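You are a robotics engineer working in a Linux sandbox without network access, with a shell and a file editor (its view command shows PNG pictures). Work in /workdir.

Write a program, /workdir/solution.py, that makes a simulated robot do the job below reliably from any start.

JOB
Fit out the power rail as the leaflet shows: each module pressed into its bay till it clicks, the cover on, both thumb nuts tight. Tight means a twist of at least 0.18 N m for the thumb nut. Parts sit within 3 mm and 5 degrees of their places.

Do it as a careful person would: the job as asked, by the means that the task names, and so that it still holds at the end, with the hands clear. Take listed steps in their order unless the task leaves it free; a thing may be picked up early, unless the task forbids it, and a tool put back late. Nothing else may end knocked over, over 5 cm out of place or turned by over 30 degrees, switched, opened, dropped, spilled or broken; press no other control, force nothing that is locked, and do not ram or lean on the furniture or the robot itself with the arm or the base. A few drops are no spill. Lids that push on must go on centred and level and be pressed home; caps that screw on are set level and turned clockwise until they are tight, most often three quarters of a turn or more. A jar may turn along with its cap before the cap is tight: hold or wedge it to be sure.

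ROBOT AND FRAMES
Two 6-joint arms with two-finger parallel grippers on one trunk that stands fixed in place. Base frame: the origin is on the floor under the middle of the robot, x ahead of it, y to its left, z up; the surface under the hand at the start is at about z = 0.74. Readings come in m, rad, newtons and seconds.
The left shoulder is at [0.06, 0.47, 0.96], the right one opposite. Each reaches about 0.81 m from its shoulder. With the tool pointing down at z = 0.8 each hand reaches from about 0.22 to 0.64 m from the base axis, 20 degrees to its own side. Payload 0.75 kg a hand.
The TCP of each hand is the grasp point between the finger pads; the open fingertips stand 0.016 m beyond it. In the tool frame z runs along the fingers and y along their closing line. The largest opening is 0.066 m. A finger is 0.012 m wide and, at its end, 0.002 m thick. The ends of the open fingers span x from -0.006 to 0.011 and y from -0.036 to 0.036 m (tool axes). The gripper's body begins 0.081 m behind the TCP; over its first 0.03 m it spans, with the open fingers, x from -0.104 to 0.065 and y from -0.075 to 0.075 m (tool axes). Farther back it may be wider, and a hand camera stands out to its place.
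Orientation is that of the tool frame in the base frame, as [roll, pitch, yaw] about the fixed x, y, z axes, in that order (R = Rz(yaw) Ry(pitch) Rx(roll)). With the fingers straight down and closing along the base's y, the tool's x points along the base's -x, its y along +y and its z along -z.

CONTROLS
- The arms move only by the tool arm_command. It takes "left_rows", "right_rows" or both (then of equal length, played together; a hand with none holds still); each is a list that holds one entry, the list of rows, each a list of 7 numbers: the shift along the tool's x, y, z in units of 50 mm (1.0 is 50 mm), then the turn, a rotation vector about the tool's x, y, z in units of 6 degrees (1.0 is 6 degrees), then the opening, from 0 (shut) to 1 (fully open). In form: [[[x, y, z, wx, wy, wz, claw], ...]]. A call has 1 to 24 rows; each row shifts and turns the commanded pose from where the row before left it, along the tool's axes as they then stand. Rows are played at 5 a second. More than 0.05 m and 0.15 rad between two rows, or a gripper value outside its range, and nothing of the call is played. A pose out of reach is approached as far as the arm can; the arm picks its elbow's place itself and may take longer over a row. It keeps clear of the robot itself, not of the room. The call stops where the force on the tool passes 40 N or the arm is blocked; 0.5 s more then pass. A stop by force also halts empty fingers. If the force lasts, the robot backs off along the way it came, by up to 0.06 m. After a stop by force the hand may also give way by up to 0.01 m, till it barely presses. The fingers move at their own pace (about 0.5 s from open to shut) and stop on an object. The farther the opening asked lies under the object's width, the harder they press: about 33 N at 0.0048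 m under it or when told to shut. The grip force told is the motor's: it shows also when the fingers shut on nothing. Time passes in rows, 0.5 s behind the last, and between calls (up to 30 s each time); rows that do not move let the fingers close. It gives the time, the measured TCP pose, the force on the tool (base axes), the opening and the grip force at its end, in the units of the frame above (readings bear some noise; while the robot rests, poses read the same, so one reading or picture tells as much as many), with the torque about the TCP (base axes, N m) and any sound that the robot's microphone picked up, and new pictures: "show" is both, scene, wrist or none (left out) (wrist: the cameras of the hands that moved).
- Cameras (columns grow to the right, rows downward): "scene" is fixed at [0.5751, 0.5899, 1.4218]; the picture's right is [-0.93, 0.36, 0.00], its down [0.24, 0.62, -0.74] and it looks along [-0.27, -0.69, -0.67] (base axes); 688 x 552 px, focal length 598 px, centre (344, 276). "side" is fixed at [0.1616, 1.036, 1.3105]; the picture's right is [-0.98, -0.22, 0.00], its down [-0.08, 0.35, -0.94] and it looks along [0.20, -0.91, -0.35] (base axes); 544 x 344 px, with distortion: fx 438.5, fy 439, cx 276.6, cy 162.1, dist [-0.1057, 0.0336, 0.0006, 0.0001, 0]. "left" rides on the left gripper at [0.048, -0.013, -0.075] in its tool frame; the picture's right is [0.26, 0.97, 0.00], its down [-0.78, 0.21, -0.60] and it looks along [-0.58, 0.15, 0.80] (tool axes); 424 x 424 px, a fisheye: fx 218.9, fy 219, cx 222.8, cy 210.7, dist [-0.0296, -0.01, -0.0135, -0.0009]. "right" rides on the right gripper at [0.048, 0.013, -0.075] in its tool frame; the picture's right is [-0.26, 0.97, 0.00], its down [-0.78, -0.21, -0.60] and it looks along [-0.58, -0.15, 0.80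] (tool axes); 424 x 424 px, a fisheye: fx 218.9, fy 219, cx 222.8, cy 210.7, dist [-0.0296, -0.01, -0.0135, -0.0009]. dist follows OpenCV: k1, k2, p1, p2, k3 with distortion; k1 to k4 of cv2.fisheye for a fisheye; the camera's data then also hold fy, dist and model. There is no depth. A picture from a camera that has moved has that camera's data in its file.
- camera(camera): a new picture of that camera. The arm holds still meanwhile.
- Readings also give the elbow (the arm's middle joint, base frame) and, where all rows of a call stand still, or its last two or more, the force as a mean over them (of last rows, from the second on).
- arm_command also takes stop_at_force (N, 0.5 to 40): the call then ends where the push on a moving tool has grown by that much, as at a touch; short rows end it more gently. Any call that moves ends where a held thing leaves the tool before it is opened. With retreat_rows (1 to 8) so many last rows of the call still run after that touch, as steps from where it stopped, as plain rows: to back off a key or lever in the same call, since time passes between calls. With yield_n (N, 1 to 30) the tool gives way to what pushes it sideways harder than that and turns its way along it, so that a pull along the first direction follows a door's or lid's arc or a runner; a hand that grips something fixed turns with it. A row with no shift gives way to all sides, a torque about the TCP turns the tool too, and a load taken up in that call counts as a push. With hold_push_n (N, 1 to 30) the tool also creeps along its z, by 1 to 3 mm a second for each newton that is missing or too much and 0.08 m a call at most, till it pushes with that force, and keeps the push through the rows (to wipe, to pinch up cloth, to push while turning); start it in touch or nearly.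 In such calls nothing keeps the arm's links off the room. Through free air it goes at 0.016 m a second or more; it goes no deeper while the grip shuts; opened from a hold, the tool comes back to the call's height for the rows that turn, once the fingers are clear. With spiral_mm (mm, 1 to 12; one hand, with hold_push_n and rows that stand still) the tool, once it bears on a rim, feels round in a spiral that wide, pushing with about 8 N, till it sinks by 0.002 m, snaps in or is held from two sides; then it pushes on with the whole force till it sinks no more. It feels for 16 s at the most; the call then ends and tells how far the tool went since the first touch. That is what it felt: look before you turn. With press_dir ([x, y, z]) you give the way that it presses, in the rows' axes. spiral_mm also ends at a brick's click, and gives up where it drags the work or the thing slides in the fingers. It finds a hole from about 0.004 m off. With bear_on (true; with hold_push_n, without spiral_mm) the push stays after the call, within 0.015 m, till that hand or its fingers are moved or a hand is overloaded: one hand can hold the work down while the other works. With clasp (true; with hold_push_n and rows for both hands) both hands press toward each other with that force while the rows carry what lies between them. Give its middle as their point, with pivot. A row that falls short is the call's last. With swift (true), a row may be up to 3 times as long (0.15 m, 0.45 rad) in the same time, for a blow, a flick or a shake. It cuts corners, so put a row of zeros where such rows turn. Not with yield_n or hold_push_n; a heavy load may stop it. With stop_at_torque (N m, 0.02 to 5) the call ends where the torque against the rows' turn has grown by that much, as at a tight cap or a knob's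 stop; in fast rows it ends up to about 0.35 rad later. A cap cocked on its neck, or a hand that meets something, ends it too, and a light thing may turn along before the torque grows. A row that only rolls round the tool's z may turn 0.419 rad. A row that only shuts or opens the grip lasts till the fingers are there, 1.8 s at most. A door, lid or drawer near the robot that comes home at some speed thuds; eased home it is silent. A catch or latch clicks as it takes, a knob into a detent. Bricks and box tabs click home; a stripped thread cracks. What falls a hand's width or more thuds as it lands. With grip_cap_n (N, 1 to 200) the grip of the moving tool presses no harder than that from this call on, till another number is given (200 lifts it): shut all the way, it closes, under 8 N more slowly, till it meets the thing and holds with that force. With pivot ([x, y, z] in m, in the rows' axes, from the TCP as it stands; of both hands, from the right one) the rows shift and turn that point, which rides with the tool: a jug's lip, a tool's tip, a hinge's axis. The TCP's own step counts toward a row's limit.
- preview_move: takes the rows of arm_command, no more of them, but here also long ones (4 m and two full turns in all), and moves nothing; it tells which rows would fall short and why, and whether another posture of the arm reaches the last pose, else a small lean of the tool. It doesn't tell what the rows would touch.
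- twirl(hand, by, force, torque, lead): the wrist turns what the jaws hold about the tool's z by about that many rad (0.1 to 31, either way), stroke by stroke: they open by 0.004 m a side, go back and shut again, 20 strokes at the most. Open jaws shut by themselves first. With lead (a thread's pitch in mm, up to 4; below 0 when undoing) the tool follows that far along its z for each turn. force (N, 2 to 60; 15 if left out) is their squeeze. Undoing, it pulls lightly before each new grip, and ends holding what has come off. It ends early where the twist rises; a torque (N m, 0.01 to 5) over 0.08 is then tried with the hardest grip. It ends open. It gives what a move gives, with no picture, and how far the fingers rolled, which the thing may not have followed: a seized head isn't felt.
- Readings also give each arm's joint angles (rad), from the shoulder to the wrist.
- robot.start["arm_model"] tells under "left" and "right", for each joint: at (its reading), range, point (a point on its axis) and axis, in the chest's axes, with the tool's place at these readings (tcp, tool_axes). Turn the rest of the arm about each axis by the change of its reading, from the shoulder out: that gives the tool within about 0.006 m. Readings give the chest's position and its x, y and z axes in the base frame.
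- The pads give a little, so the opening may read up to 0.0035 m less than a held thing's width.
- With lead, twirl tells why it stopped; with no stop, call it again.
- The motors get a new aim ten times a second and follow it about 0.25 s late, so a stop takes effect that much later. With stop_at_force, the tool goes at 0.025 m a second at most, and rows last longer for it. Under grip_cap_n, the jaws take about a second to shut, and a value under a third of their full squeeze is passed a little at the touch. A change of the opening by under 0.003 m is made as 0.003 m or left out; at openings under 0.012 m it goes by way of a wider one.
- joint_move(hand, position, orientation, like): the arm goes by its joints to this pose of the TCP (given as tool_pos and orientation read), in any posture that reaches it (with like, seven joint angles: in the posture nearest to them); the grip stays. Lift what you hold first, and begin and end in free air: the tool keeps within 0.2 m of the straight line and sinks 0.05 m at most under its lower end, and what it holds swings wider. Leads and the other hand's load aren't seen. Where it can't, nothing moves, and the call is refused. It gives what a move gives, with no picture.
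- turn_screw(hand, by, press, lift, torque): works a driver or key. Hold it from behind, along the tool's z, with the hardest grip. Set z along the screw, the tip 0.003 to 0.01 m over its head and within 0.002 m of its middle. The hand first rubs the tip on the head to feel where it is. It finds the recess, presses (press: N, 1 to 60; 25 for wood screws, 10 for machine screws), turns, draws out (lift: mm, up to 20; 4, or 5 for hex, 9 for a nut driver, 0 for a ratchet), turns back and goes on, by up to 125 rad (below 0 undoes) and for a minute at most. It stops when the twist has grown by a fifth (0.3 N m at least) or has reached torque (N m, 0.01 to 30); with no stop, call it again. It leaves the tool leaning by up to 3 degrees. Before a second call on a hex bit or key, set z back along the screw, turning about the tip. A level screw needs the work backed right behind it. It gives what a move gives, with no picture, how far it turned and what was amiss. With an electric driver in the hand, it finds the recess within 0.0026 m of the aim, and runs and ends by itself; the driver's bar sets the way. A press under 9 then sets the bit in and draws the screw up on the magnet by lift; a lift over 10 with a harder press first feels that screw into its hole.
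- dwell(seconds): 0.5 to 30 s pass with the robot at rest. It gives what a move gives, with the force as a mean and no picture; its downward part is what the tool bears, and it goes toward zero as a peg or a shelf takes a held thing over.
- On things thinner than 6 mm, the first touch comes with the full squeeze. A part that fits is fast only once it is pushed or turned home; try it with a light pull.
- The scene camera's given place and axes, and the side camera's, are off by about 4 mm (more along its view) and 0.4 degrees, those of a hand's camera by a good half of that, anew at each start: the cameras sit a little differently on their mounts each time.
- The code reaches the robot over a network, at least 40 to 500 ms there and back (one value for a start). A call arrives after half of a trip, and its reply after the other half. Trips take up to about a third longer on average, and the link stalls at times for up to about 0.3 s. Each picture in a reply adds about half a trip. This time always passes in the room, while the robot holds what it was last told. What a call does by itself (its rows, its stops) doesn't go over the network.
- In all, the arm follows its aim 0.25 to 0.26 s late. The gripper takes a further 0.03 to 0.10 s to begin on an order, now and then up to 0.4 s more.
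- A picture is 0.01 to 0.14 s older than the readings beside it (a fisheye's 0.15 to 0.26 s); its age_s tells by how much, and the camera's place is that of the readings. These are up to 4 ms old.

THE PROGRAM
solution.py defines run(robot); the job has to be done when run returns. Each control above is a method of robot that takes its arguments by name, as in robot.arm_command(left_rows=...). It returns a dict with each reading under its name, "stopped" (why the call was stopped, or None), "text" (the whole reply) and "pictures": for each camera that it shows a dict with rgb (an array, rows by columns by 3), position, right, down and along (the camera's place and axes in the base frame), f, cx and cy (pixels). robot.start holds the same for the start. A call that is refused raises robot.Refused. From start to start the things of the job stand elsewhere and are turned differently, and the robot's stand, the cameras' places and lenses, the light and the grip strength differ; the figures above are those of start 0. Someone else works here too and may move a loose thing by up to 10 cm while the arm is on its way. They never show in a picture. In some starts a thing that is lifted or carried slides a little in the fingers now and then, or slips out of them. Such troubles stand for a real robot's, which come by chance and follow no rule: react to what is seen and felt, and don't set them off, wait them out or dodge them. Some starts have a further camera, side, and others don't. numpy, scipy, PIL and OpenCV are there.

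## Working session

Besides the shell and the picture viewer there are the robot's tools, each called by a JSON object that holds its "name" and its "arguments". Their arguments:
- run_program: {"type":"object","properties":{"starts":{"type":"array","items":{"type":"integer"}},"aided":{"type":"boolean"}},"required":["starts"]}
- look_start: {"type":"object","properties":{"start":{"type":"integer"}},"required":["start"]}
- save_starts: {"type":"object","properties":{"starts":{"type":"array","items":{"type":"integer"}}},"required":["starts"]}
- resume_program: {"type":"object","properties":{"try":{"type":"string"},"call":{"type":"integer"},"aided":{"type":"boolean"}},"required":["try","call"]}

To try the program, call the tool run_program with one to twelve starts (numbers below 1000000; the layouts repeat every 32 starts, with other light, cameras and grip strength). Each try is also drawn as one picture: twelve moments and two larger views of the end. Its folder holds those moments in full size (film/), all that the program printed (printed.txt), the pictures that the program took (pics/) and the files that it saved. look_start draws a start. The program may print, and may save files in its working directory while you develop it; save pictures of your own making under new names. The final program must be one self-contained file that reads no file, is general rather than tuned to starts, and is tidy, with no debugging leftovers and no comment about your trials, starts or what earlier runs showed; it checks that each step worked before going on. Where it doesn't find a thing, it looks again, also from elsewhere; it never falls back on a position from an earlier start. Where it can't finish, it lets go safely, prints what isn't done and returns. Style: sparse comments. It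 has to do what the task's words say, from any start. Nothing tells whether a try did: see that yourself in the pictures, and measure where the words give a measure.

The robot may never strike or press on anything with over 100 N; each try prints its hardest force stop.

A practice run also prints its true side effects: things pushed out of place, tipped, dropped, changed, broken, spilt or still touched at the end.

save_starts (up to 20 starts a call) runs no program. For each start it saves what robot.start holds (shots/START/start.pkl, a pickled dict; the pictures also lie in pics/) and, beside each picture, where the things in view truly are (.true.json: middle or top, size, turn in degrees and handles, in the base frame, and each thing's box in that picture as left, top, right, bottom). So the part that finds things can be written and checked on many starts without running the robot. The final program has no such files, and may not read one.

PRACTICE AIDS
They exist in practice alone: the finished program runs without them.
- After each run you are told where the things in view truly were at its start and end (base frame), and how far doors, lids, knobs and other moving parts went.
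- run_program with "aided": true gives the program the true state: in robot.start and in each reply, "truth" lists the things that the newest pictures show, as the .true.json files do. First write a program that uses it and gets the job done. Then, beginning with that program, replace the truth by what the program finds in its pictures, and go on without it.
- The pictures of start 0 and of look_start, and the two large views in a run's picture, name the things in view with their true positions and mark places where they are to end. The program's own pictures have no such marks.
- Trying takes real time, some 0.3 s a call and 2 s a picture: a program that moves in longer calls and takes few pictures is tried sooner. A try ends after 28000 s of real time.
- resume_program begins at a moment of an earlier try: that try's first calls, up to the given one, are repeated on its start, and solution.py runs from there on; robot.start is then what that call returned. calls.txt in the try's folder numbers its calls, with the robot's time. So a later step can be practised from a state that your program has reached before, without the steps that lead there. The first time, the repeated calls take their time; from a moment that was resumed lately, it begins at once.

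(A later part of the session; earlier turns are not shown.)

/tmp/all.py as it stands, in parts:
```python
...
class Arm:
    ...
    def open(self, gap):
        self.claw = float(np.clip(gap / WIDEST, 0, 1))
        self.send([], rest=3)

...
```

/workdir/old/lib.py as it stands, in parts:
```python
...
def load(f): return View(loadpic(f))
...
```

```bash
cd /workdir && cat kv.py && cat tr.sh && grep -n "boss\|tally" runs/025_start35/trace.txt | tail -60 | cut -c1-170
```

```text
"""kv.py run [first last] : draws kept fits"""
from lib import *
def kept(run):
    log=pickle.load(open(f'runs/{run}/log.pkl','rb')); out=[]
    for k in pickle.load(open(f'runs/{run}/kept.pkl','rb')):
        i=k['call']
        while log[i][0]!='camera': i-=1
        shot=list(log[i][2]['pictures'].values())[0]; p=Picture({**shot,'rgb':cv2.imdecode(shot['rgb'],1)})
        p.T,p.tool,p.mask=k['cam'],k['tool'],cv2.imdecode(k['mask'],0); k['pic']=p; k['i']=i; out.append(k)
    return out
SH={**MODULES,'nut':NUT,'rail':RAIL,'cover':COVER,'leaflet':LEAFLET,'closed':CLOSED,**{f'rail{n}':with_modules(n) for n in range(1,5)}}
if __name__=='__main__':
    run=sys.argv[1]; lo,hi=(int(sys.argv[2]),int(sys.argv[3])) if len(sys.argv)>3 else (0,9999)
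    by={}
    for k in kept(run):
        if lo<=k['i']<=hi: by.setdefault(k['i'],[]).append(k)
    ims=[]; sc=float(sys.argv[4]) if len(sys.argv)>4 else 1
    for i,ks in by.items():
        im=draw(ks[0]['pic'],[(SH[k['kind']],k['T']) for k in ks],sc,others=[O(SH[n],T) for n,T in ks[-1]['others'] if n in SH and n not in [k['kind'] for k in ks]],mask=False)[:int(330*sc)]
        cv2.putText(im,f"{i} "+' '.join(f"{k['tag']} {k['score']:.2f}" for k in ks),(2,im.shape[0]-6),0,.5,(255,255,255),1); ims.append(im)
    mont(ims,'v/a.png',min(len(ims),int(4/sc)))
#!/bin/bash
# tr.sh run lo hi [extra pattern to drop]
grep -v "^ *[0-9]* *\(rib \[\|boss \|surprise\|tally\|kit \|${4:-zzz}\)" runs/$1/trace.txt | awk -v a=$2 -v b=$3 '$1>=a && $1<=b' | cut -c1-${W:-190}
36:  26    boss 0.36 339.40 [0.61 0.15 -0.78]
37:  26    boss 0.44 308.34 [0.79 -0.23 -0.57]
38:  26    boss 0.02 261.84 [0.06 0.09 -0.99]
39:  26    boss 0.05 302.48 [0.37 0.14 -0.92]
40:  26    boss 0.13 286.25 [0.51 -0.13 -0.85]
42:  26    boss 0.81 296.06 [-0.22 -0.17 -0.96]
43:  26    boss 0.90 304.11 [-0.55 -0.25 -0.80]
49:  29    tally 0.91 (482.0 -356.9 768.5 tilt 17.9 yaw -116.4)
53:  33    tally 0.91 (481.4 -357.1 769.3 tilt 22.1 yaw -117.2)
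69:  49    tally 0.91 (443.4 -219.7 772.4 tilt 0.0 yaw 164.9)
110:  85    tally 0.75 (542.0 -231.3 771.6 tilt 0.0 yaw -30.0)
115:  88    tally 2.42 (541.4 -231.4 772.0 tilt 0.0 yaw -29.9)
154: 120    tally 0.13 (314.8 210.0 767.6 tilt 15.1 yaw 76.9)
158: 123    tally 0.13 (314.7 210.9 767.2 tilt 14.9 yaw 77.1)
196: 156    tally 1.48 (474.7 178.7 772.1 tilt 0.0 yaw 112.3)
200: 159    tally 1.48 (474.3 178.7 772.3 tilt 0.0 yaw 112.4)
217: 176    tally 1.48 (382.2 142.9 774.4 tilt 0.0 yaw -90.3)
254: 209    tally 0 (385.4 79.1 764.6 tilt 0.0 yaw -90.2)
259: 214    tally 0 (384.6 -158.9 765.7 tilt 0.0 yaw 89.8)
287: 241    tally 0 (503.2 -160.4 807.9 tilt 0.0 yaw 89.5)
303: 256    tally 0.00 (565.4 107.2 748.2 tilt 12.2 yaw -90.8)
308: 260    tally 0.00 (562.7 -131.7 749.4 tilt 12.2 yaw 89.4)
334: 281    boss 0.02 136.40 [0.17 0.52 -0.83]
335: 281    tally 1.21 (469.9 264.5 758.5 tilt 0.0 yaw -134.0)
339: 284    boss 0.06 123.17 [-0.28 0.09 -0.96]
340: 284    tally 2.69 (469.6 263.9 757.8 tilt 0.0 yaw -134.0)
347: 289    boss 0.12 88.34 [-0.36 0.12 -0.93]
352: 291    boss 0.17 88.55 [-0.36 0.12 -0.93]
366: 302    boss 0.09 88.12 [-0.36 0.12 -0.92]
482: 496    boss 0.97 141.83 [0.34 0.23 -0.91]
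483: 496    tally 1.12 (300.8 -331.2 741.0 tilt 180.0 yaw -103.7)
487: 499    boss 0.94 125.54 [-0.04 0.11 -0.99]
488: 499    tally 2.55 (299.7 -332.5 744.4 tilt 180.0 yaw -153.7)
495: 504    boss 1.00 92.96 [-0.08 0.14 -0.99]
503: 515    boss 0.28 103.07 [0.48 -0.20 -0.85]
504: 515    tally 7.27 (378.3 -257.2 762.1 tilt 90.0 yaw 62.0)
513: 522    boss 0.15 91.34 [0.17 -0.15 -0.97]
518: 525    boss 0.01 94.33 [0.08 -0.15 -0.99]
530: 534    boss 0.07 93.28 [0.08 -0.15 -0.99]
```

```bash
cd /workdir && W=150 ./tr.sh 025_start35 494 560 "feel\|rail " | head -50; python3 kv.py 025_start35 496 560 1
```

```text
 496 sight thumb nut 0.67 108 contrast 0.64 (300.8 -331.2 741.0 tilt 177.9 yaw 162.3) moved [-0.84 1.16 -4.56]
 496 plan thumb nut right 4.19 lean 150.00 closing [0.00 1.00 0.00] rests 4104
 499 sight thumb nut 0.68 102 contrast 0.77 (299.7 -332.5 744.4 tilt 178.7 yaw -153.7) moved [-1.14 -1.28 3.42]
 501 at grasp [0.17 0.67 0.12 0.06 -0.18 -0.00] [-3.10 -2.60 3.50]
 502 gap 24.50 [0.37 0.77 0.02 0.06 -0.18 -0.00] [-4.10 -2.15 4.12]
 504 grip 0.56 0.63 64 [0.22 0.19 -2.06 -0.00 -0.05 -0.00] [0.50 0.08 -0.88 -0.02 -1.91 -0.01] gap 24.50
 504 next inf 4.11
 507 put down (376.5 -260.0 761.8 tilt 90.4 yaw 177.4) [0.10 -1.68 0.48 -0.39 0.09 -0.11] [-6.90 -6.40 11.9]
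 510 plan thumb nut right 0.11 lean 37.50 closing [0.00 1.00 0.00] rests 2448
 515 sight thumb nut 0.75 82 contrast 1.09 (378.3 -257.2 762.1 tilt 90.2 yaw 11.3) moved [1.78 2.84 0.37]
 519 at grasp [-0.48 -0.56 -1.67 -0.07 0.01 -0.31] [2.50 0.20 -3.20]
 520 gap 24.80 [-0.66 -0.57 -1.37 -0.12 -0.09 -0.19] [-0.06 -0.27 -0.78]
 522 grip 0.74 0.74 48 [-0.14 0.04 -1.03 0.03 0.05 0.02] [0.14 0.06 -0.15 0.01 0.25 0.00] gap 24.80
 522 next 0.00 3.00
 522 first arc -75.00 80.00 lean 37.58
 525 grip 0.74 0.82 50 [-0.60 -0.17 1.83 -0.05 0.05 -0.04] [0.53 -0.18 1.74 0.00 5.08 0.00] gap 24.50
 528    start [0.75 -3.53 2.81 -0.35 -0.14 0.25] [-4.60 -4.00 -0.10] [-0.29 0.96 -0.00]
 534 grip 0.78 0.78 45 [0.21 0.05 -1.08 -0.01 0.02 -0.01] [0.14 -0.01 -0.04 -0.00 0.41 -0.00] gap 24.50
 534    on stud True [0.53 -0.52 -3.51] 0.42
 538 arc right -80.00 165.00 lean 0.00
 546    idle [-0.02 0.01 0.01 0.02 0.01 0.01]
 548 nut 0.75 81 [0.71 0.34 6.27] 1.11
 549    at [-0.29 1.14 -1.59 -0.07 0.09 0.04]
 551    stroke 0.03 0 [0.08 0.14 -2.24] 24.80
 554 nut 0.75 82 [0.95 0.37 5.80] 1.17
 555    at [-0.57 0.24 -1.39 -0.07 0.35 0.43]
 557    stroke 0.06 0 [-0.10 -0.04 -2.53] 24.50
 560 nut 0.68 81 [0.66 0.48 5.55] 1.48
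```

View /workdir/v/a.png

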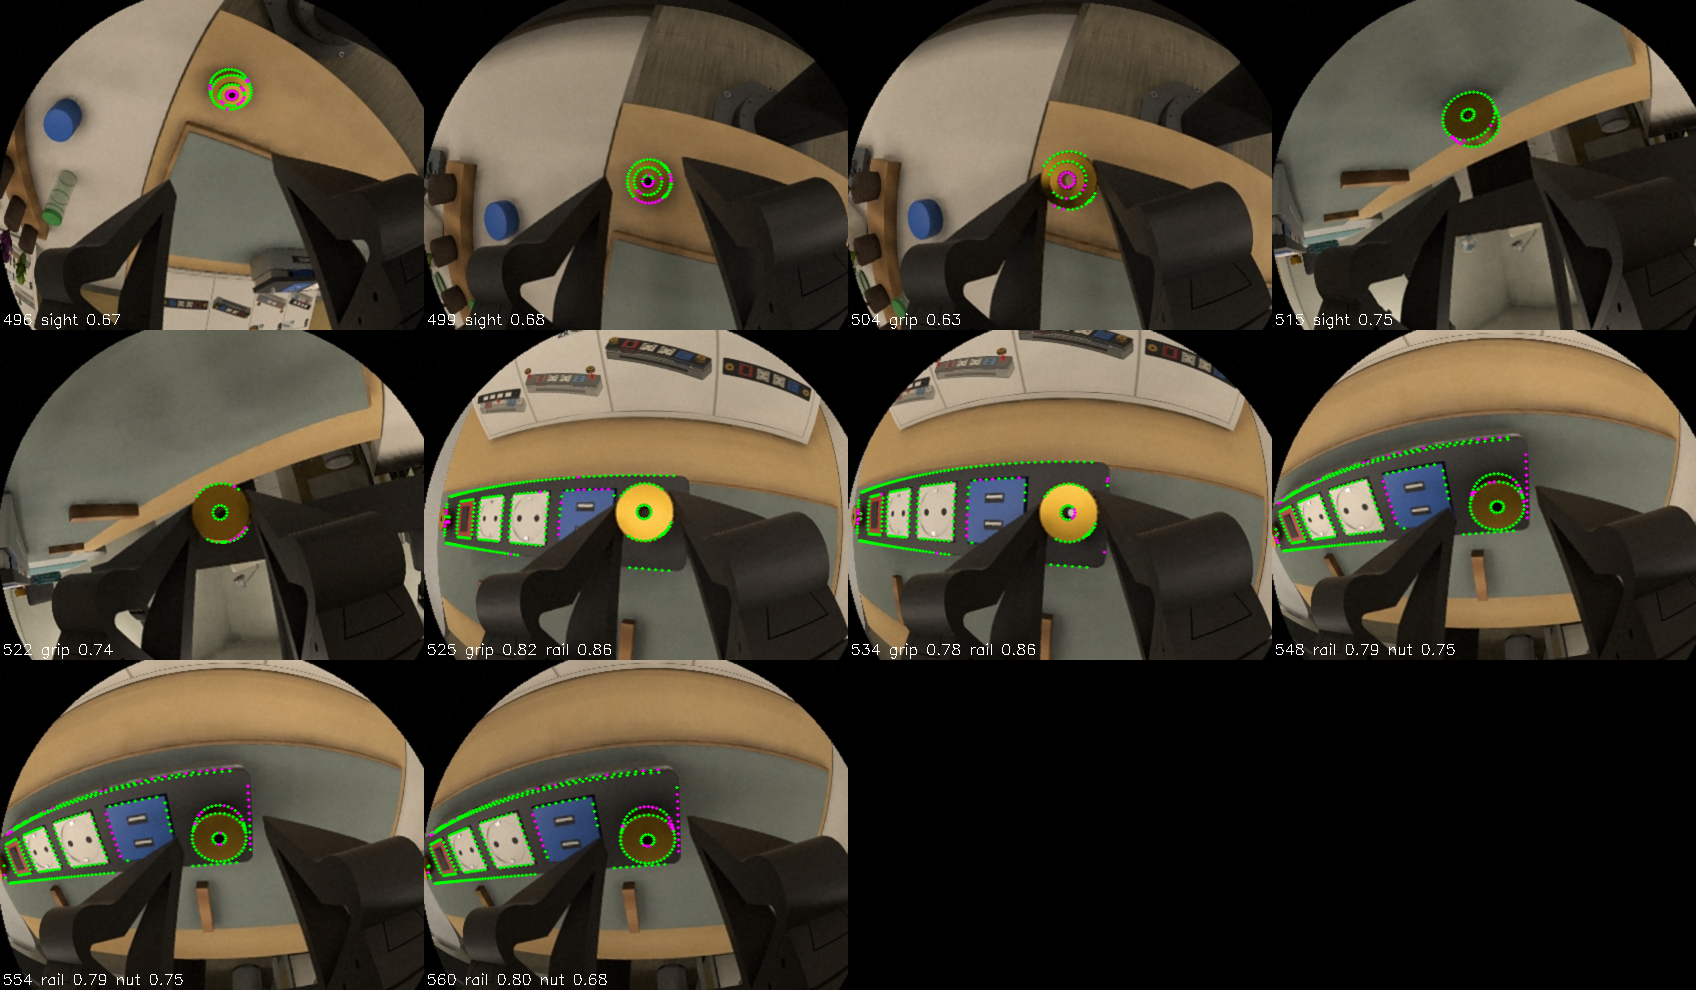

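{"name": "run_program", "arguments": {"starts": [74,71,73,76,85,86]}}

```text
start 74: the program ran to its end; ended at 1273 s after 717 calls; force stops 0; side effects: none; picture: runs/027_start74/film.png
truly, at the start (base frame, m): rail cover middle [0.435, 0.015, 0.766], turned -90.0 degrees; red switch module middle [0.478, -0.281, 0.773], turned -175.0 degrees; white mains module middle [0.496, 0.273, 0.773], turned 27.0 degrees; white mains module middle [0.572, -0.247, 0.773], turned -174.0 degrees; blue charging module middle [0.571, 0.294, 0.773], turned -121.0 degrees; thumb nut middle [0.365, 0.229, 0.753], turned -97.0 degrees; thumb nut middle [0.614, -0.182, 0.753], turned -83.0 degrees; propagator deck middle [0.388, -0.712, 0.753], turned -90.0 degrees; propagator trough middle [0.483, -0.712, 0.77], turned -90.0 degrees; purple cutting middle [0.394, -0.472, 0.794], turned 170.0 degrees; green cutting middle [0.46, -0.472, 0.794], turned 90.0 degrees; plant dome middle [0.583, -0.672, 0.786], turned 90.0 degrees; plant dome middle [0.583, -0.592, 0.786], turned 90.0 degrees; purple cutting middle [0.526, -0.472, 0.794], turned -110.0 degrees; cutting block middle [0.493, -0.472, 0.75], turned -90.0 degrees; green cutting middle [0.592, -0.472, 0.794], turned -30.0 degrees
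truly, at the end (base frame, m): rail cover middle [0.548, 0.015, 0.8], turned -91.0 degrees; red switch module middle [0.551, 0.092, 0.781], turned -91.0 degrees; white mains module middle [0.55, 0.041, 0.781], turned -91.0 degrees; white mains module middle [0.549, -0.01, 0.781], turned -91.0 degrees; blue charging module middle [0.548, -0.061, 0.781], turned -91.0 degrees; thumb nut middle [0.551, 0.14, 0.812], turned -59.0 degrees; thumb nut middle [0.546, -0.108, 0.812], turned 17.0 degrees; purple cutting middle [0.394, -0.472, 0.794], turned 170.0 degrees; filler cap middle [0.408, -0.392, 0.748], turned 90.0 degrees; green cutting middle [0.46, -0.472, 0.794], turned 90.0 degrees; gauge cap middle [0.483, -0.392, 0.766], turned 90.0 degrees; purple cutting middle [0.526, -0.472, 0.794], turned -110.0 degrees; cutting block middle [0.493, -0.472, 0.75], turned -90.0 degrees; green cutting middle [0.592, -0.472, 0.794], turned -30.0 degrees; plant dome middle [0.583, -0.592, 0.786], turned 90.0 degrees; propagator deck middle [0.388, -0.712, 0.753], turned -90.0 degrees
The modules are home, the cover is on and both thumb nuts are tight.
calls 717 pictures 99 real 2009 in calls 1936 cpu 65 clock 1272.7

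start 71: the program ran to its end; ended at 1446 s after 810 calls; force stops 0; side effects: none; picture: runs/027_start71/film.png
truly, at the start (base frame, m): rail cover middle [0.435, -0.135, 0.766], turned -90.0 degrees; red switch module middle [0.446, -0.38, 0.773], turned -1.0 degrees; white mains module middle [0.398, 0.169, 0.773], turned 35.0 degrees; white mains module middle [0.499, -0.462, 0.769], turned -48.0 degrees; blue charging module middle [0.456, 0.074, 0.773], turned 46.0 degrees; thumb nut middle [0.612, -0.197, 0.748], turned -99.0 degrees; thumb nut middle [0.506, -0.355, 0.758], turned -102.0 degrees; power rail board middle [0.493, -0.135, 0.751], turned -90.0 degrees; power rail middle [0.553, -0.135, 0.781], turned -90.0 degrees; filler cap middle [0.408, -0.542, 0.748], turned 90.0 degrees; gauge cap middle [0.483, -0.542, 0.766], turned 90.0 degrees
truly, at the end (base frame, m): rail cover middle [0.546, -0.134, 0.8], turned -87.0 degrees; red switch module middle [0.543, -0.057, 0.781], turned -86.0 degrees; white mains module middle [0.546, -0.108, 0.781], turned -86.0 degrees; white mains module middle [0.549, -0.159, 0.781], turned -87.0 degrees; blue charging module middle [0.552, -0.21, 0.781], turned -86.0 degrees; thumb nut middle [0.539, -0.01, 0.812], turned -144.0 degrees; thumb nut middle [0.554, -0.258, 0.812], turned 1.0 degrees; filler cap middle [0.408, -0.542, 0.748], turned 90.0 degrees; purple cutting middle [0.394, -0.622, 0.794], turned 170.0 degrees; gauge cap middle [0.483, -0.542, 0.766], turned 90.0 degrees; green cutting middle [0.46, -0.622, 0.794], turned 90.0 degrees; purple cutting middle [0.526, -0.622, 0.794], turned -110.0 degrees; cutting block middle [0.493, -0.622, 0.75], turned -90.0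 degrees; teal t-shirt middle [0.499, 0.66, 0.742], its own corners (two of the hem, then the upper outer ends) [[0.239, 0.478, 0.742], [0.239, 0.842, 0.743], [0.626, 0.935, 0.743], [0.626, 0.386, 0.743]], the middle of its top edge [0.723, 0.66, 0.742], 100% lying open; power rail board middle [0.494, -0.134, 0.751], turned -90.0 degrees; green cutting middle [0.592, -0.622, 0.794], turned -30.0 degrees
Trying again, as the white module slipped out.
Trying again, as the white module cannot be taken.
Trying again, as no hand can press there.
Trying again, as no hand can press there.
Trying again, as the white module does not go into its bay.
The modules are home, the cover is on and both thumb nuts are tight.
calls 810 pictures 129 real 2259 in calls 2160 cpu 92 clock 1445.9

start 73: the program ran to its end; ended at 1328 s after 702 calls; force stops 0; side effects: none; picture: runs/027_start73/film.png
truly, at the start (base frame, m): rail cover middle [0.385, -0.035, 0.766], turned -90.0 degrees; red switch module middle [0.411, -0.364, 0.769], turned 8.0 degrees; white mains module middle [0.528, 0.233, 0.773], turned -154.0 degrees; white mains module middle [0.319, -0.261, 0.769], turned 50.0 degrees; blue charging module middle [0.374, 0.25, 0.773], turned 89.0 degrees; thumb nut middle [0.428, 0.23, 0.758], turned -118.0 degrees; thumb nut middle [0.441, -0.039, 0.758], turned -179.0 degrees; power rail board middle [0.443, -0.035, 0.751], turned -90.0 degrees; power rail middle [0.503, -0.035, 0.781], turned -90.0 degrees; power rail leaflet middle [0.683, -0.036, 0.873], turned -90.0 degrees; filler cap middle [0.358, -0.442, 0.748], turned 90.0 degrees; gauge cap middle [0.433, -0.442, 0.766], turned 90.0 degrees
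truly, at the end (base frame, m): rail cover middle [0.498, -0.034, 0.8], turned -88.0 degrees; red switch module middle [0.496, 0.043, 0.781], turned -88.0 degrees; white mains module middle [0.498, -0.008, 0.781], turned -88.0 degrees; white mains module middle [0.5, -0.059, 0.781], turned -88.0 degrees; blue charging module middle [0.502, -0.11, 0.781], turned -88.0 degrees; thumb nut middle [0.503, -0.158, 0.812], turned -160.0 degrees; thumb nut middle [0.493, 0.09, 0.812], turned -128.0 degrees; purple cutting middle [0.344, -0.522, 0.794], turned 170.0 degrees; filler cap middle [0.358, -0.442, 0.748], turned 90.0 degrees; green cutting middle [0.41, -0.522, 0.794], turned 90.0 degrees; gauge cap middle [0.433, -0.442, 0.766], turned 90.0 degrees; purple cutting middle [0.476, -0.522, 0.794], turned -110.0 degrees; cutting block middle [0.443, -0.522, 0.75], turned -90.0 degrees; green cutting middle [0.542, -0.522, 0.794], turned -30.0 degrees; plant dome middle [0.533, -0.642, 0.786], turned 90.0 degrees; propagator deck middle [0.338, -0.762, 0.753], turned -90.0 degrees
The modules are home, the cover is on and both thumb nuts are tight.
calls 702 pictures 94 real 2195 in calls 2128 cpu 60 clock 1328.4

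start 76: the program ran to its end; ended at 1228 s after 719 calls; force stops 0; side effects: none; picture: runs/027_start76/film.png
truly, at the start (base frame, m): rail cover middle [0.435, -0.035, 0.766], turned -90.0 degrees; red switch module middle [0.521, -0.295, 0.773], turned -85.0 degrees; white mains module middle [0.407, 0.2, 0.773], turned 179.0 degrees; white mains module middle [0.397, -0.366, 0.768], turned 163.0 degrees; blue charging module middle [0.581, 0.238, 0.773], turned 121.0 degrees; thumb nut middle [0.423, 0.256, 0.758], turned -48.0 degrees; thumb nut middle [0.375, -0.135, 0.748], turned 14.0 degrees; power rail board middle [0.493, -0.035, 0.751], turned -90.0 degrees; power rail middle [0.553, -0.035, 0.781], turned -90.0 degrees
truly, at the end (base frame, m): rail cover middle [0.543, -0.03, 0.8], turned -89.0 degrees; red switch module middle [0.544, 0.046, 0.781], turned -90.0 degrees; white mains module middle [0.544, -0.005, 0.781], turned -90.0 degrees; white mains module middle [0.545, -0.056, 0.781], turned -90.0 degrees; blue charging module middle [0.545, -0.107, 0.781], turned -90.0 degrees; thumb nut middle [0.542, 0.094, 0.812], turned 103.0 degrees; thumb nut middle [0.544, -0.154, 0.812], turned 173.0 degrees; purple cutting middle [0.394, -0.522, 0.794], turned 170.0 degrees; filler cap middle [0.408, -0.442, 0.748], turned 90.0 degrees; green cutting middle [0.46, -0.522, 0.794], turned 90.0 degrees; gauge cap middle [0.483, -0.442, 0.766], turned 90.0 degrees; purple cutting middle [0.526, -0.522, 0.794], turned -110.0 degrees; cutting block middle [0.493, -0.522, 0.75], turned -90.0 degrees; green cutting middle [0.592, -0.522, 0.794], turned -30.0 degrees; plant dome middle [0.583, -0.642, 0.786], turned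 90.0 degrees; propagator deck middle [0.388, -0.762, 0.753], turned -90.0 degrees
Trying again, as the cover slipped out.
Trying again, as the thumb nut slipped out.
The modules are home, the cover is on and both thumb nuts are tight.
calls 719 pictures 106 real 1930 in calls 1859 cpu 67 clock 1227.8

start 85: the program ran to its end; ended at 1153 s after 679 calls; force stops 0; side effects: none; picture: runs/027_start85/film.png
truly, at the start (base frame, m): rail cover middle [0.485, 0.015, 0.766], turned -90.0 degrees; red switch module middle [0.673, -0.206, 0.768], turned -97.0 degrees; white mains module middle [0.604, 0.252, 0.773], turned -75.0 degrees; white mains module middle [0.423, -0.19, 0.77], turned 53.0 degrees; blue charging module middle [0.48, 0.292, 0.773], turned -32.0 degrees; thumb nut middle [0.55, 0.31, 0.758], turned 88.0 degrees; thumb nut middle [0.604, -0.241, 0.758], turned 177.0 degrees; power rail board middle [0.543, 0.015, 0.751], turned -90.0 degrees; power rail middle [0.603, 0.015, 0.781], turned -90.0 degrees; filler cap middle [0.458, -0.392, 0.748], turned 90.0 degrees; gauge cap middle [0.533, -0.392, 0.766], turned 90.0 degrees; purple cutting middle [0.444, -0.472, 0.794], turned 170.0 degrees; green cutting middle [0.51, -0.472, 0.794], turned 90.0 degrees; purple cutting middle [0.576, -0.472, 0.794], turned -110.0 degrees; cutting block middle [0.543, -0.472, 0.75], turned -90.0 degrees
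truly, at the end (base frame, m): rail cover middle [0.566, -0.006, 0.8], turned -91.0 degrees; red switch module middle [0.568, 0.07, 0.781], turned -91.0 degrees; white mains module middle [0.568, 0.019, 0.781], turned -91.0 degrees; white mains module middle [0.567, -0.032, 0.781], turned -91.0 degrees; blue charging module middle [0.566, -0.083, 0.781], turned -91.0 degrees; thumb nut middle [0.568, 0.118, 0.812], turned 131.0 degrees; thumb nut middle [0.564, -0.13, 0.812], turned 113.0 degrees; purple cutting middle [0.444, -0.472, 0.794], turned 170.0 degrees; filler cap middle [0.458, -0.392, 0.748], turned 90.0 degrees; green cutting middle [0.51, -0.472, 0.794], turned 90.0 degrees; gauge cap middle [0.533, -0.392, 0.766], turned 90.0 degrees; cutting block middle [0.543, -0.472, 0.75], turned -90.0 degrees; purple cutting middle [0.576, -0.472, 0.794], turned -110.0 degrees; green cutting middle [0.642, -0.472, 0.794], turned -30.0 degrees; propagator deck middle [0.438, -0.712, 0.753], turned -90.0 degrees; plant dome middle [0.633, -0.592, 0.786], turned 90.0 degrees
The modules are home, the cover is on and both thumb nuts are tight.
calls 679 pictures 97 real 1883 in calls 1824 cpu 55 clock 1153.1

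start 86: the program ran to its end; ended at 1620 s after 772 calls; force stops 0; side effects: none; picture: runs/027_start86/film.png
truly, at the start (base frame, m): rail cover middle [0.485, -0.135, 0.766], turned -90.0 degrees; red switch module middle [0.611, -0.431, 0.773], turned 161.0 degrees; white mains module middle [0.448, 0.104, 0.773], turned -69.0 degrees; white mains module middle [0.46, -0.353, 0.773], turned 143.0 degrees; blue charging module middle [0.516, 0.193, 0.769], turned -113.0 degrees; thumb nut middle [0.61, 0.138, 0.758], turned 34.0 degrees; thumb nut middle [0.576, -0.337, 0.758], turned -152.0 degrees; power rail board middle [0.543, -0.135, 0.751], turned -90.0 degrees; power rail middle [0.603, -0.135, 0.781], turned -90.0 degrees; filler cap middle [0.458, -0.542, 0.748], turned 90.0 degrees; gauge cap middle [0.533, -0.542, 0.766], turned 90.0 degrees
truly, at the end (base frame, m): rail cover middle [0.549, -0.096, 0.8], turned -74.0 degrees; red switch module middle [0.529, -0.022, 0.781], turned -74.0 degrees; white mains module middle [0.543, -0.071, 0.781], turned -74.0 degrees; white mains module middle [0.557, -0.12, 0.781], turned -74.0 degrees; blue charging module middle [0.571, -0.169, 0.781], turned -74.0 degrees; thumb nut middle [0.514, 0.024, 0.812], turned 81.0 degrees; thumb nut middle [0.583, -0.215, 0.812], turned -72.0 degrees; filler cap middle [0.458, -0.542, 0.748], turned 90.0 degrees; purple cutting middle [0.444, -0.622, 0.794], turned 170.0 degrees; gauge cap middle [0.533, -0.542, 0.766], turned 90.0 degrees; green cutting middle [0.51, -0.622, 0.794], turned 90.0 degrees; purple cutting middle [0.576, -0.622, 0.794], turned -110.0 degrees; cutting block middle [0.543, -0.622, 0.75], turned -90.0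 degrees; teal t-shirt middle [0.549, 0.66, 0.742], its own corners (two of the hem, then the upper outer ends) [[0.289, 0.478, 0.742], [0.289, 0.842, 0.743], [0.676, 0.935, 0.743], [0.676, 0.386, 0.743]], the middle of its top edge [0.773, 0.66, 0.742], 100% lying open; power rail board middle [0.527, -0.129, 0.751], turned -87.0 degrees; power rail middle [0.549, -0.095, 0.781], turned -74.0 degrees
Trying again, as the thumb nut does not go onto its stud.
Trying again, as the left hand was stopped on its way.
The modules are home, the cover is on and both thumb nuts are tight.
calls 772 pictures 111 real 2640 in calls 2574 cpu 63 clock 1619.8
```

```bash
cd /workdir
grep -n "TROUBLE\|walk\|rail goal\|from afar\|checkpoint" runs/027_start86/trace.txt | cut -c1-160; awk '$2=="rail" && $3+0>0 {print}' runs/027_start86/trace.txt | awk '{gsub(/[\[\]]/," "); if (($5*$5+$6*$6)>9 || $10*$10>1.5) print}' | cut -c1-120
```

```text
442: 350 TROUBLE the thumb nut does not go onto its stud
445: 352 TROUBLE the left hand was stopped on its way
452: 364 rail from afar 0.85 398 [-45.4 24.1 0.13 0.12 0.76 14.9]
  57 rail 0.74 413  5.30 -2.14 1.31 -0.06 -0.46 -0.25 
  76 rail 0.85 345  -4.16 3.15 2.31 0.08 0.20 0.61 
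 325 rail 0.69 322  -3.09 2.69 1.73 -0.37 -0.24 0.49 
 336 rail 0.67 357  2.07 2.62 -1.64 -0.04 0.14 0.00 
 338 rail 0.69 343  -2.26 2.12 1.28 -0.37 0.04 0.25 
 349 rail 0.67 323  -1.12 2.82 0.29 -0.39 0.13 0.62 
```

View /workdir/runs/027_start86/film.png

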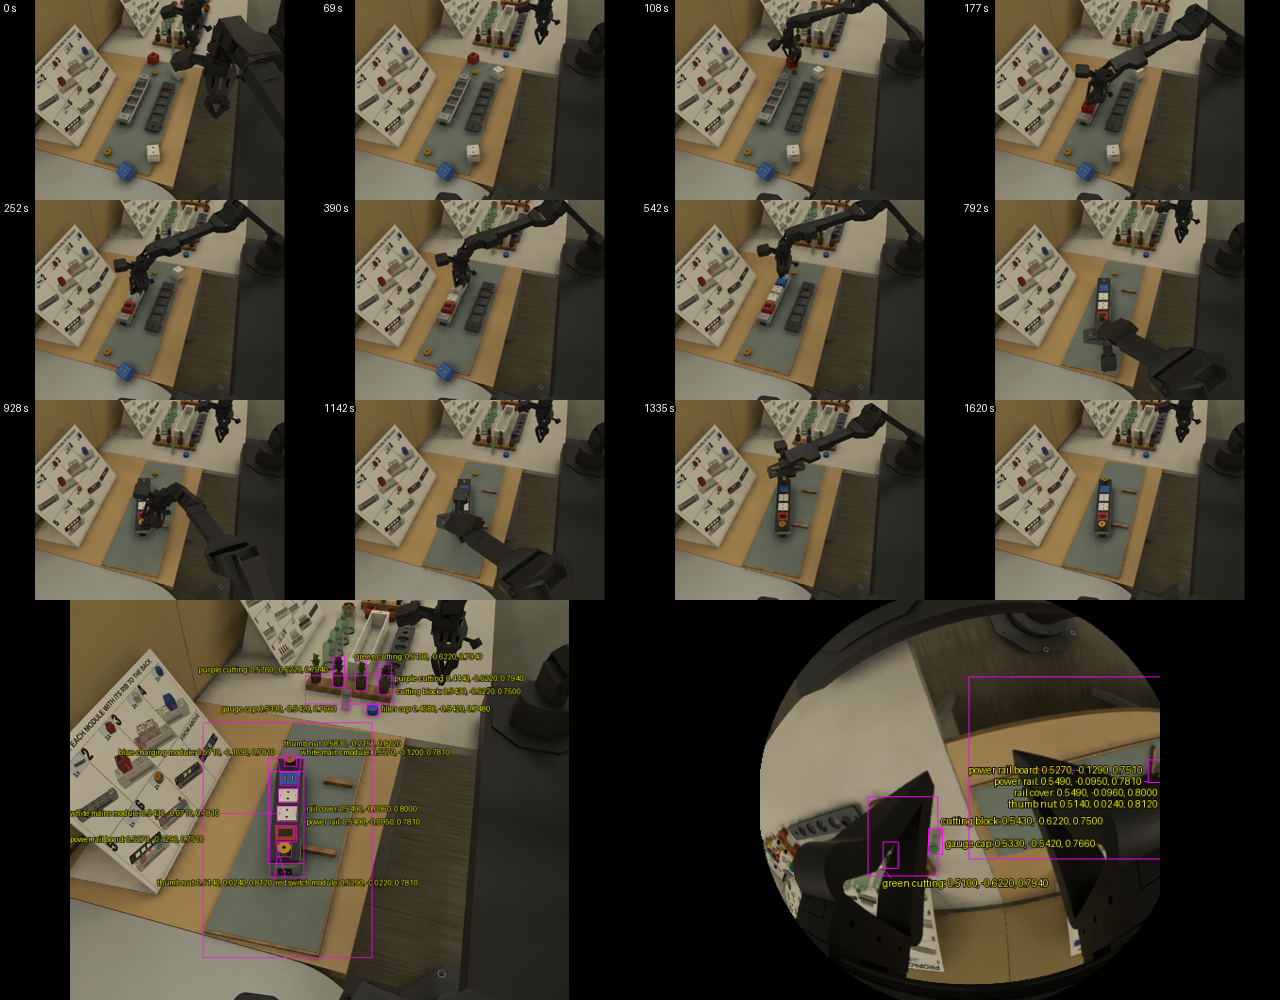

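```bash
cd /workdir && W=170 ./tr.sh 027_start86 305 385 | head -90; sed -n 348,356p runs/027_start86/calls.txt | cut -c1-250; python3 kv.py 027_start86 320 380 1
```

```text
 305    feel [3.72 2.63 -0.48 0.04 -0.15 -0.18] [-7.40 4.50 6.20]
 306    feel [3.97 2.35 -0.64 0.10 -0.13 0.19] [0.80 0.80 9.60]
 307    feel [4.01 1.37 -0.67 -0.63 -0.38 0.62] [6.30 -0.90 9.00]
 308    feel [2.10 -0.69 -3.37 0.09 0.14 0.05] [-7.00 2.70 4.00]
 309    feel [2.50 -1.19 -3.58 -0.17 0.06 0.05] [0.00 1.40 9.00]
 310 grip 0.53 0.54 52 [-0.61 -0.08 0.56 -0.06 0.14 0.08] [-0.42 -0.09 3.37 0.01 6.20 -0.02] gap 24.80
 310 rail 0.71 337 [-0.24 -0.05 0.66 -0.39 -0.28 -0.28]
 310    on stud True [2.08 2.34 -3.75] 0.42
 312 grip 0.63 0.62 51 [-0.13 0.12 0.34 0.07 0.06 -0.09] [-0.42 0.01 0.93 -0.04 -0.82 0.06] gap 24.80
 312 rail 0.67 413 [-0.48 1.31 -0.34 -0.22 -0.18 0.60]
 315    start [-2.28 -2.24 5.21 0.15 -0.38 -0.01] [8.70 -5.20 -6.00] [0.81 0.58 0.00]
 316    feel [-3.45 -1.96 -0.94 -0.19 0.06 0.00] [1.10 1.10 7.40]
 317    feel [-3.43 -2.34 -0.87 0.02 -0.28 -0.25] [-7.60 5.00 7.90]
 318    feel [0.03 -1.45 -0.87 -0.03 -0.19 -0.33] [-9.10 4.50 6.40]
 319    feel [-0.10 -0.99 -0.99 -0.65 -0.32 0.60] [9.40 -6.00 5.60]
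 320    feel [1.03 -1.55 -1.74 0.03 -0.01 -0.28] [-6.90 2.70 4.80]
 321    feel [-0.57 -1.36 -3.59 -0.38 -0.80 0.47] [10.9 -8.50 3.70]
 322    feel [-0.69 -1.14 -3.69 -0.19 -0.91 0.23] [6.80 -7.70 4.90]
 323 grip 0.60 0.68 51 [-0.93 -0.21 0.76 -0.05 0.17 0.06] [-0.96 0.07 1.66 -0.00 -0.53 0.00] gap 24.40
 323 rail 0.67 348 [-0.34 -1.52 -0.86 -0.01 -0.09 0.48]
 323    on stud True [2.04 2.55 -3.05] 1.50
 325 grip 0.62 0.56 53 [0.03 -0.04 0.03 -0.02 0.11 0.02] [0.21 -0.13 -1.15 0.01 -2.11 -0.02] gap 24.40
 325 rail 0.69 322 [-3.09 2.69 1.73 -0.37 -0.24 0.49]
 328    start [-3.07 0.23 -3.80 0.40 0.50 -0.63] [-2.20 -4.40 -10.7] [-0.80 -0.60 0.00]
 329    feel [0.85 0.35 -4.21 0.46 0.13 -0.62] [-12.5 4.10 4.20]
 330    feel [2.16 0.51 -4.39 -0.26 -0.01 -0.35] [-9.30 2.70 8.40]
 331    feel [2.15 -0.13 -4.63 -0.52 -0.28 0.51] [-1.50 2.80 8.20]
 332    feel [4.59 0.50 -4.43 -0.31 0.01 0.17] [-13.1 6.30 4.70]
 333    feel [4.20 0.50 -4.36 -0.91 -0.86 0.92] [13.2 -10.1 2.40]
 334    feel [5.90 0.59 -4.40 -0.12 0.04 0.23] [-11.3 5.80 4.60]
 335    feel [4.50 0.64 -4.29 -0.74 -1.01 0.73] [14.0 -10.0 -0.10]
 336 grip 0.67 0.66 51 [-0.14 0.05 0.26 0.05 0.04 -0.06] [-0.04 -0.01 0.09 -0.00 -0.00 0.00] gap 24.40
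 336 rail 0.67 357 [2.07 2.62 -1.64 -0.04 0.14 0.00]
 336    on stud False [2.04 2.66 -3.10] 1.62
 338 grip 0.61 0.60 53 [0.06 0.19 -0.22 -0.06 -0.19 0.08] [-0.01 -0.01 -0.05 0.01 -0.32 -0.01] gap 24.40
 338 rail 0.69 343 [-2.26 2.12 1.28 -0.37 0.04 0.25]
 341    start [-3.10 -2.29 -3.34 0.35 0.22 -0.20] [14.1 -10.9 -13.1] [0.80 0.60 -0.00]
 342    feel [-3.31 -2.19 -4.15 0.18 0.13 -0.34] [1.60 -1.90 2.40]
 343    feel [-3.10 -2.36 -4.19 -0.45 0.01 -0.25] [-2.10 -0.80 6.10]
 344    feel [-2.46 -1.67 -3.99 0.04 0.25 -0.60] [-10.2 0.50 2.50]
 345    feel [-1.94 -1.98 -4.18 -0.67 -0.40 0.31] [4.20 -5.00 4.70]
 346    feel [-0.47 -1.55 -3.86 -0.10 0.51 -0.43] [-12.9 2.90 2.60]
 347    feel [-1.23 -1.10 -4.23 -0.61 -0.40 0.72] [10.8 -8.60 1.80]
 348    feel [1.07 -0.77 -3.91 -0.20 0.27 -0.01] [-9.90 2.60 1.00]
 349 grip 0.60 0.60 53 [-0.34 -0.47 0.09 0.01 -0.46 -0.01] [-0.32 0.13 0.49 0.01 -0.76 -0.01] gap 24.40
 349 rail 0.67 323 [-1.12 2.82 0.29 -0.39 0.13 0.62]
 349    on stud False [4.25 2.95 -3.97] 0.95
 350 TROUBLE the thumb nut does not go onto its stud
 351   STOP stopped in row 7 (left hand): the arm was blocked; the commanded pose is now the measured one
 352   STOP stopped in row 7 (left hand): the arm was blocked; the commanded pose is now the measured one
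 352 TROUBLE the left hand was stopped on its way
 353   STOP stopped in row 7 (left hand): the arm was blocked; the commanded pose is now the measured one
 356 put down (471.6 46.0 759.2 tilt 0.5 yaw 0.8) [2.00 5.57 -1.16 -0.13 -0.01 0.74] [0.60 -2.10 4.20]
 364 rail from afar 0.85 398 [-45.4 24.1 0.13 0.12 0.76 14.9]
 367 sight thumb nut 0.79 83 contrast 0.94 (479.1 50.8 757.6 tilt 2.3 yaw -88.6) moved [7.49 4.74 -1.57]
 367 plan thumb nut left 0.25 lean 30.00 closing [0.00 1.00 0.00] rests 2016
 371 sight thumb nut 0.89 75 contrast 0.95 (478.4 50.5 757.3 tilt 1.8 yaw 111.5) moved [-0.67 -0.29 -0.32]
 375 at grasp [2.69 -1.04 1.71 0.12 -0.38 -0.32] [1.80 -2.10 -3.40]
 376 gap 25.00 [3.59 -0.61 2.58 0.16 -0.47 -0.26] [2.88 -2.62 -0.67]
 378 grip 0.80 0.85 37 [-0.27 0.15 -2.25 0.01 0.05 0.01] [-0.42 -0.07 -1.00 -0.01 -3.23 -0.00] gap 25.00
 378 next 0.00 3.04
 378 first arc -100.00 45.00 lean 29.97
 381 grip 0.85 0.86 37 [0.18 -0.07 -0.22 0.01 -0.00 0.00] [-0.56 -0.03 -0.46 0.00 -2.68 0.00] gap 24.80
 381 rail 0.81 212 [1.50 0.92 -0.79 -0.48 -0.18 -0.29]
 384    start [2.60 -4.34 4.24 -0.08 -0.31 0.03] [5.40 -8.10 -3.60] [-0.13 0.99 -0.00]
 385    feel [-0.55 -5.23 -2.16 -0.11 0.06 0.16] [2.10 -4.40 5.10]
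348 735.0 s arm_command
349 735.4 s camera
350 738.2 s arm_command
351 740.4 s arm_command
352 743.3 s arm_command
353 745.9 s arm_command
354 752.3 s arm_command
355 754.6 s arm_command
356 756.6 s arm_command
```

View /workdir/v/a.png

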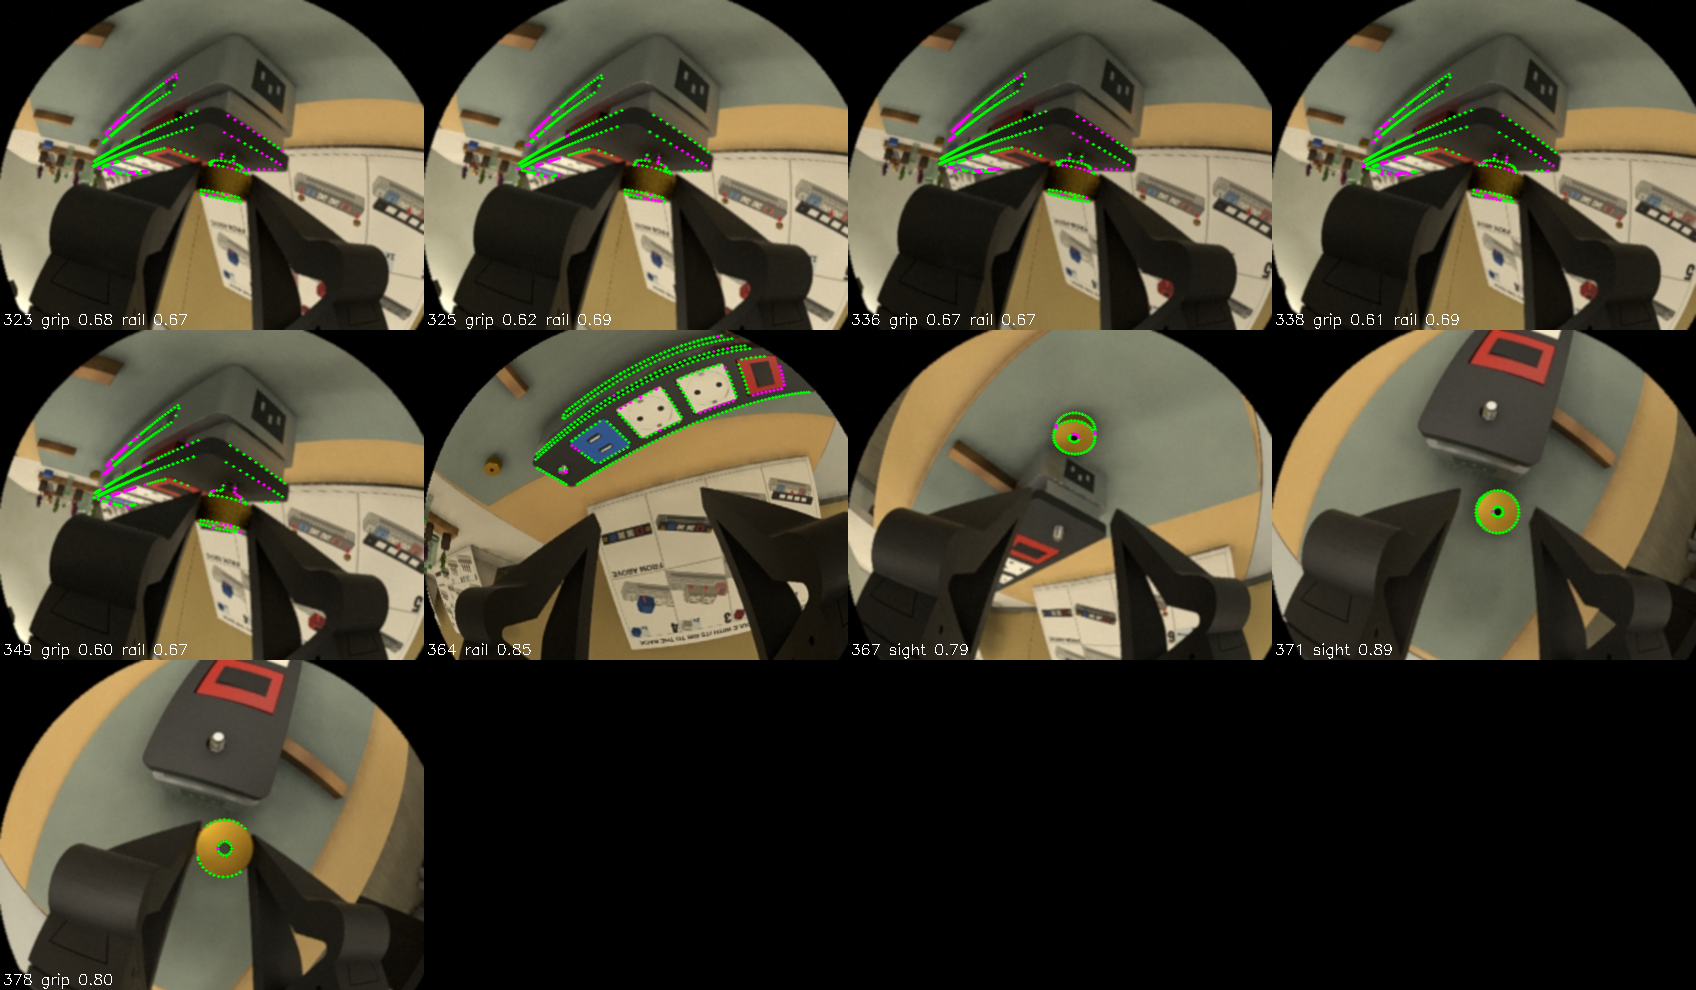

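```bash
cd /workdir && W=170 ./tr.sh 027_start86 284 304 | head -30; cat js.py | head -20; python3 - <<'E'
import pickle,numpy as np
log=pickle.load(open('/workdir/runs/027_start86/log.pkl','rb'))
for i in range(347,358):
    n,a,r=log[i][:3]
    if 'left_tool_pos' in r: print(i,n,np.round(np.array(r['left_tool_pos'])*1e3,1),r['left_contact_force'],r['left_finger_gap'],r['stopped'])
E
for s in 74 71 73 76 85 86; do echo == $s; grep "on stud" runs/027_start$s/trace.txt; done
```

```text
 287 rail 0.79 456 [0.66 -0.60 0.36 -0.05 -0.29 -0.11]
 287 cover seat 0.71 260 [-0.10 -0.34 0.18 -0.10 0.54 0.16]
 287 CHECKPOINT done5
 290 sight thumb nut 0.78 83 contrast 1.04 (605.4 141.6 758.0 tilt 1.5 yaw 175.8) moved [3.07 0.98 0.02]
 290 plan thumb nut left 0.47 lean 52.50 closing [0.00 1.00 0.00] rests 2232
 293 sight thumb nut 0.70 91 contrast 1.04 (607.1 142.1 759.1 tilt 1.9 yaw 3.8) moved [1.68 0.50 1.07]
 295 at grasp [-0.42 -0.23 -0.23 0.23 0.22 -0.06] [-4.60 5.30 3.60]
 296 gap 25.00 [0.15 -1.02 -0.04 0.12 0.21 -0.31] [-6.31 5.39 4.14]
 298 grip 0.56 0.60 51 [-1.03 0.08 0.40 0.05 -0.03 -0.07] [-0.99 0.23 2.12 -0.00 -1.27 0.00] gap 25.00
 298 next 0.24 4.28
 298 first arc -325.00 15.00 lean 52.27
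 301 grip 0.67 0.68 51 [-0.26 0.15 0.82 -0.00 0.27 0.00] [-0.18 0.03 0.37 0.00 -0.02 -0.00] gap 25.00
 301 rail 0.72 421 [-0.28 -1.01 0.10 -0.23 -0.41 0.14]
 304    start [4.08 1.80 7.04 -0.57 -0.73 0.04] [2.10 -0.30 1.00] [-0.81 -0.58 -0.00]
from lib import *
run,side,lo,hi=sys.argv[1],sys.argv[2],int(sys.argv[3]),int(sys.argv[4])
log=pickle.load(open(f'runs/{run}/log.pkl','rb')); ch=Chain(log[0][2],side); cmd=read(log[0][2],side)
t0=0
for i,(n,kw,r) in enumerate(log):
    if side+'_rows' in kw:
        st=[]
        for row in kw[side+'_rows'][0]:
            cmd=cmd@pose(np.array(row[:3])*.05,rot(np.array(row[3:6])*6*DEG)); st.append(norm(ch.wrist(cmd)))
        T=read(r,side); q,c=ch.inverse(T)*1e3,ch.inverse(cmd)*1e3
        f=lambda v:' '.join(f'{x:5.0f}' for x in v)
        if lo<=i<=hi: print(f'{i:3d} {len(st):2d} t {r["clock"]-t0:4.1f} st {st[0]:.3f} {max(st):.3f} {st[-1]:.3f} got {norm(ch.wrist(T)):.3f} q',f(q),'| err',f(q-c),'| xyz',f(offset(T,cmd)*U), 'STOP' if r['stopped'] else '')
        if r['stopped']: cmd=T
    t0=r.get('clock',t0)
347 arm_command [580.1   3.9 832.5] [10.8, -8.6, 1.8] 0.0244 None
348 arm_command [582.5   3.8 833. ] [-9.9, 2.6, 1.0] 0.0244 None
350 arm_command [582.1   4.6 833.8] [9.6, -12.9, -13.6] 0.0244 None
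351 arm_command [580.2   4.9 833.9] [1.1, -1.0, -2.7] 0.0244 stopped in row 7 (left hand): the arm was blocked; the commanded pose is now the measured one
352 arm_command [566.4   6.6 834.9] [-11.8, 8.1, -0.1] 0.0244 stopped in row 7 (left hand): the arm was blocked; the commanded pose is now the measured one
353 arm_command [565.6   7.7 835.5] [3.0, -1.8, -3.1] 0.0244 stopped in row 7 (left hand): the arm was blocked; the commanded pose is now the measured one
354 arm_command [450.6  29.2 862.9] [0.8, -1.8, 1.4] 0.0244 None
355 arm_command [449.4  21.8 780.1] [-3.6, 5.1, 2.9] 0.0241 None
356 arm_command [449.9  34.7 766.2] [0.6, -2.1, 4.2] 0.0241 None
357 arm_command [449.9  34.7 766.2] [1.8, -3.3, 4.0] 0.0241 None
== 74
 303    on stud True [0.54 1.62 -3.01] 0.66
 531    on stud False [-0.35 -0.35 -5.68] 0.60
== 71
 405    on stud True [-0.96 0.45 -4.01] 0.32
 661    on stud True [-0.08 0.34 -3.80] 3.13
== 73
 258    on stud True [0.47 0.06 -5.93] 0.16
 524    on stud True [-0.28 -0.53 -1.44] 1.57
 535    on stud True [-0.02 -0.48 -2.69] 2.45
== 76
 314    on stud True [0.58 0.51 -4.65] 0.38
 534    on stud False [1.65 3.43 0.69] 0.23
 545    on stud True [1.00 0.13 -2.24] 0.35
== 85
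 289    on stud True [-0.45 1.17 -4.18] 0.52
 496    on stud True [0.19 -0.97 -5.29] 0.26
== 86
 310    on stud True [2.08 2.34 -3.75] 0.42
 323    on stud True [2.04 2.55 -3.05] 1.50
 336    on stud False [2.04 2.66 -3.10] 1.62
 349    on stud False [4.25 2.95 -3.97] 0.95
 390    on stud True [0.59 0.43 -4.89] 0.45
 615    on stud True [0.92 0.57 -3.00] 0.12
```

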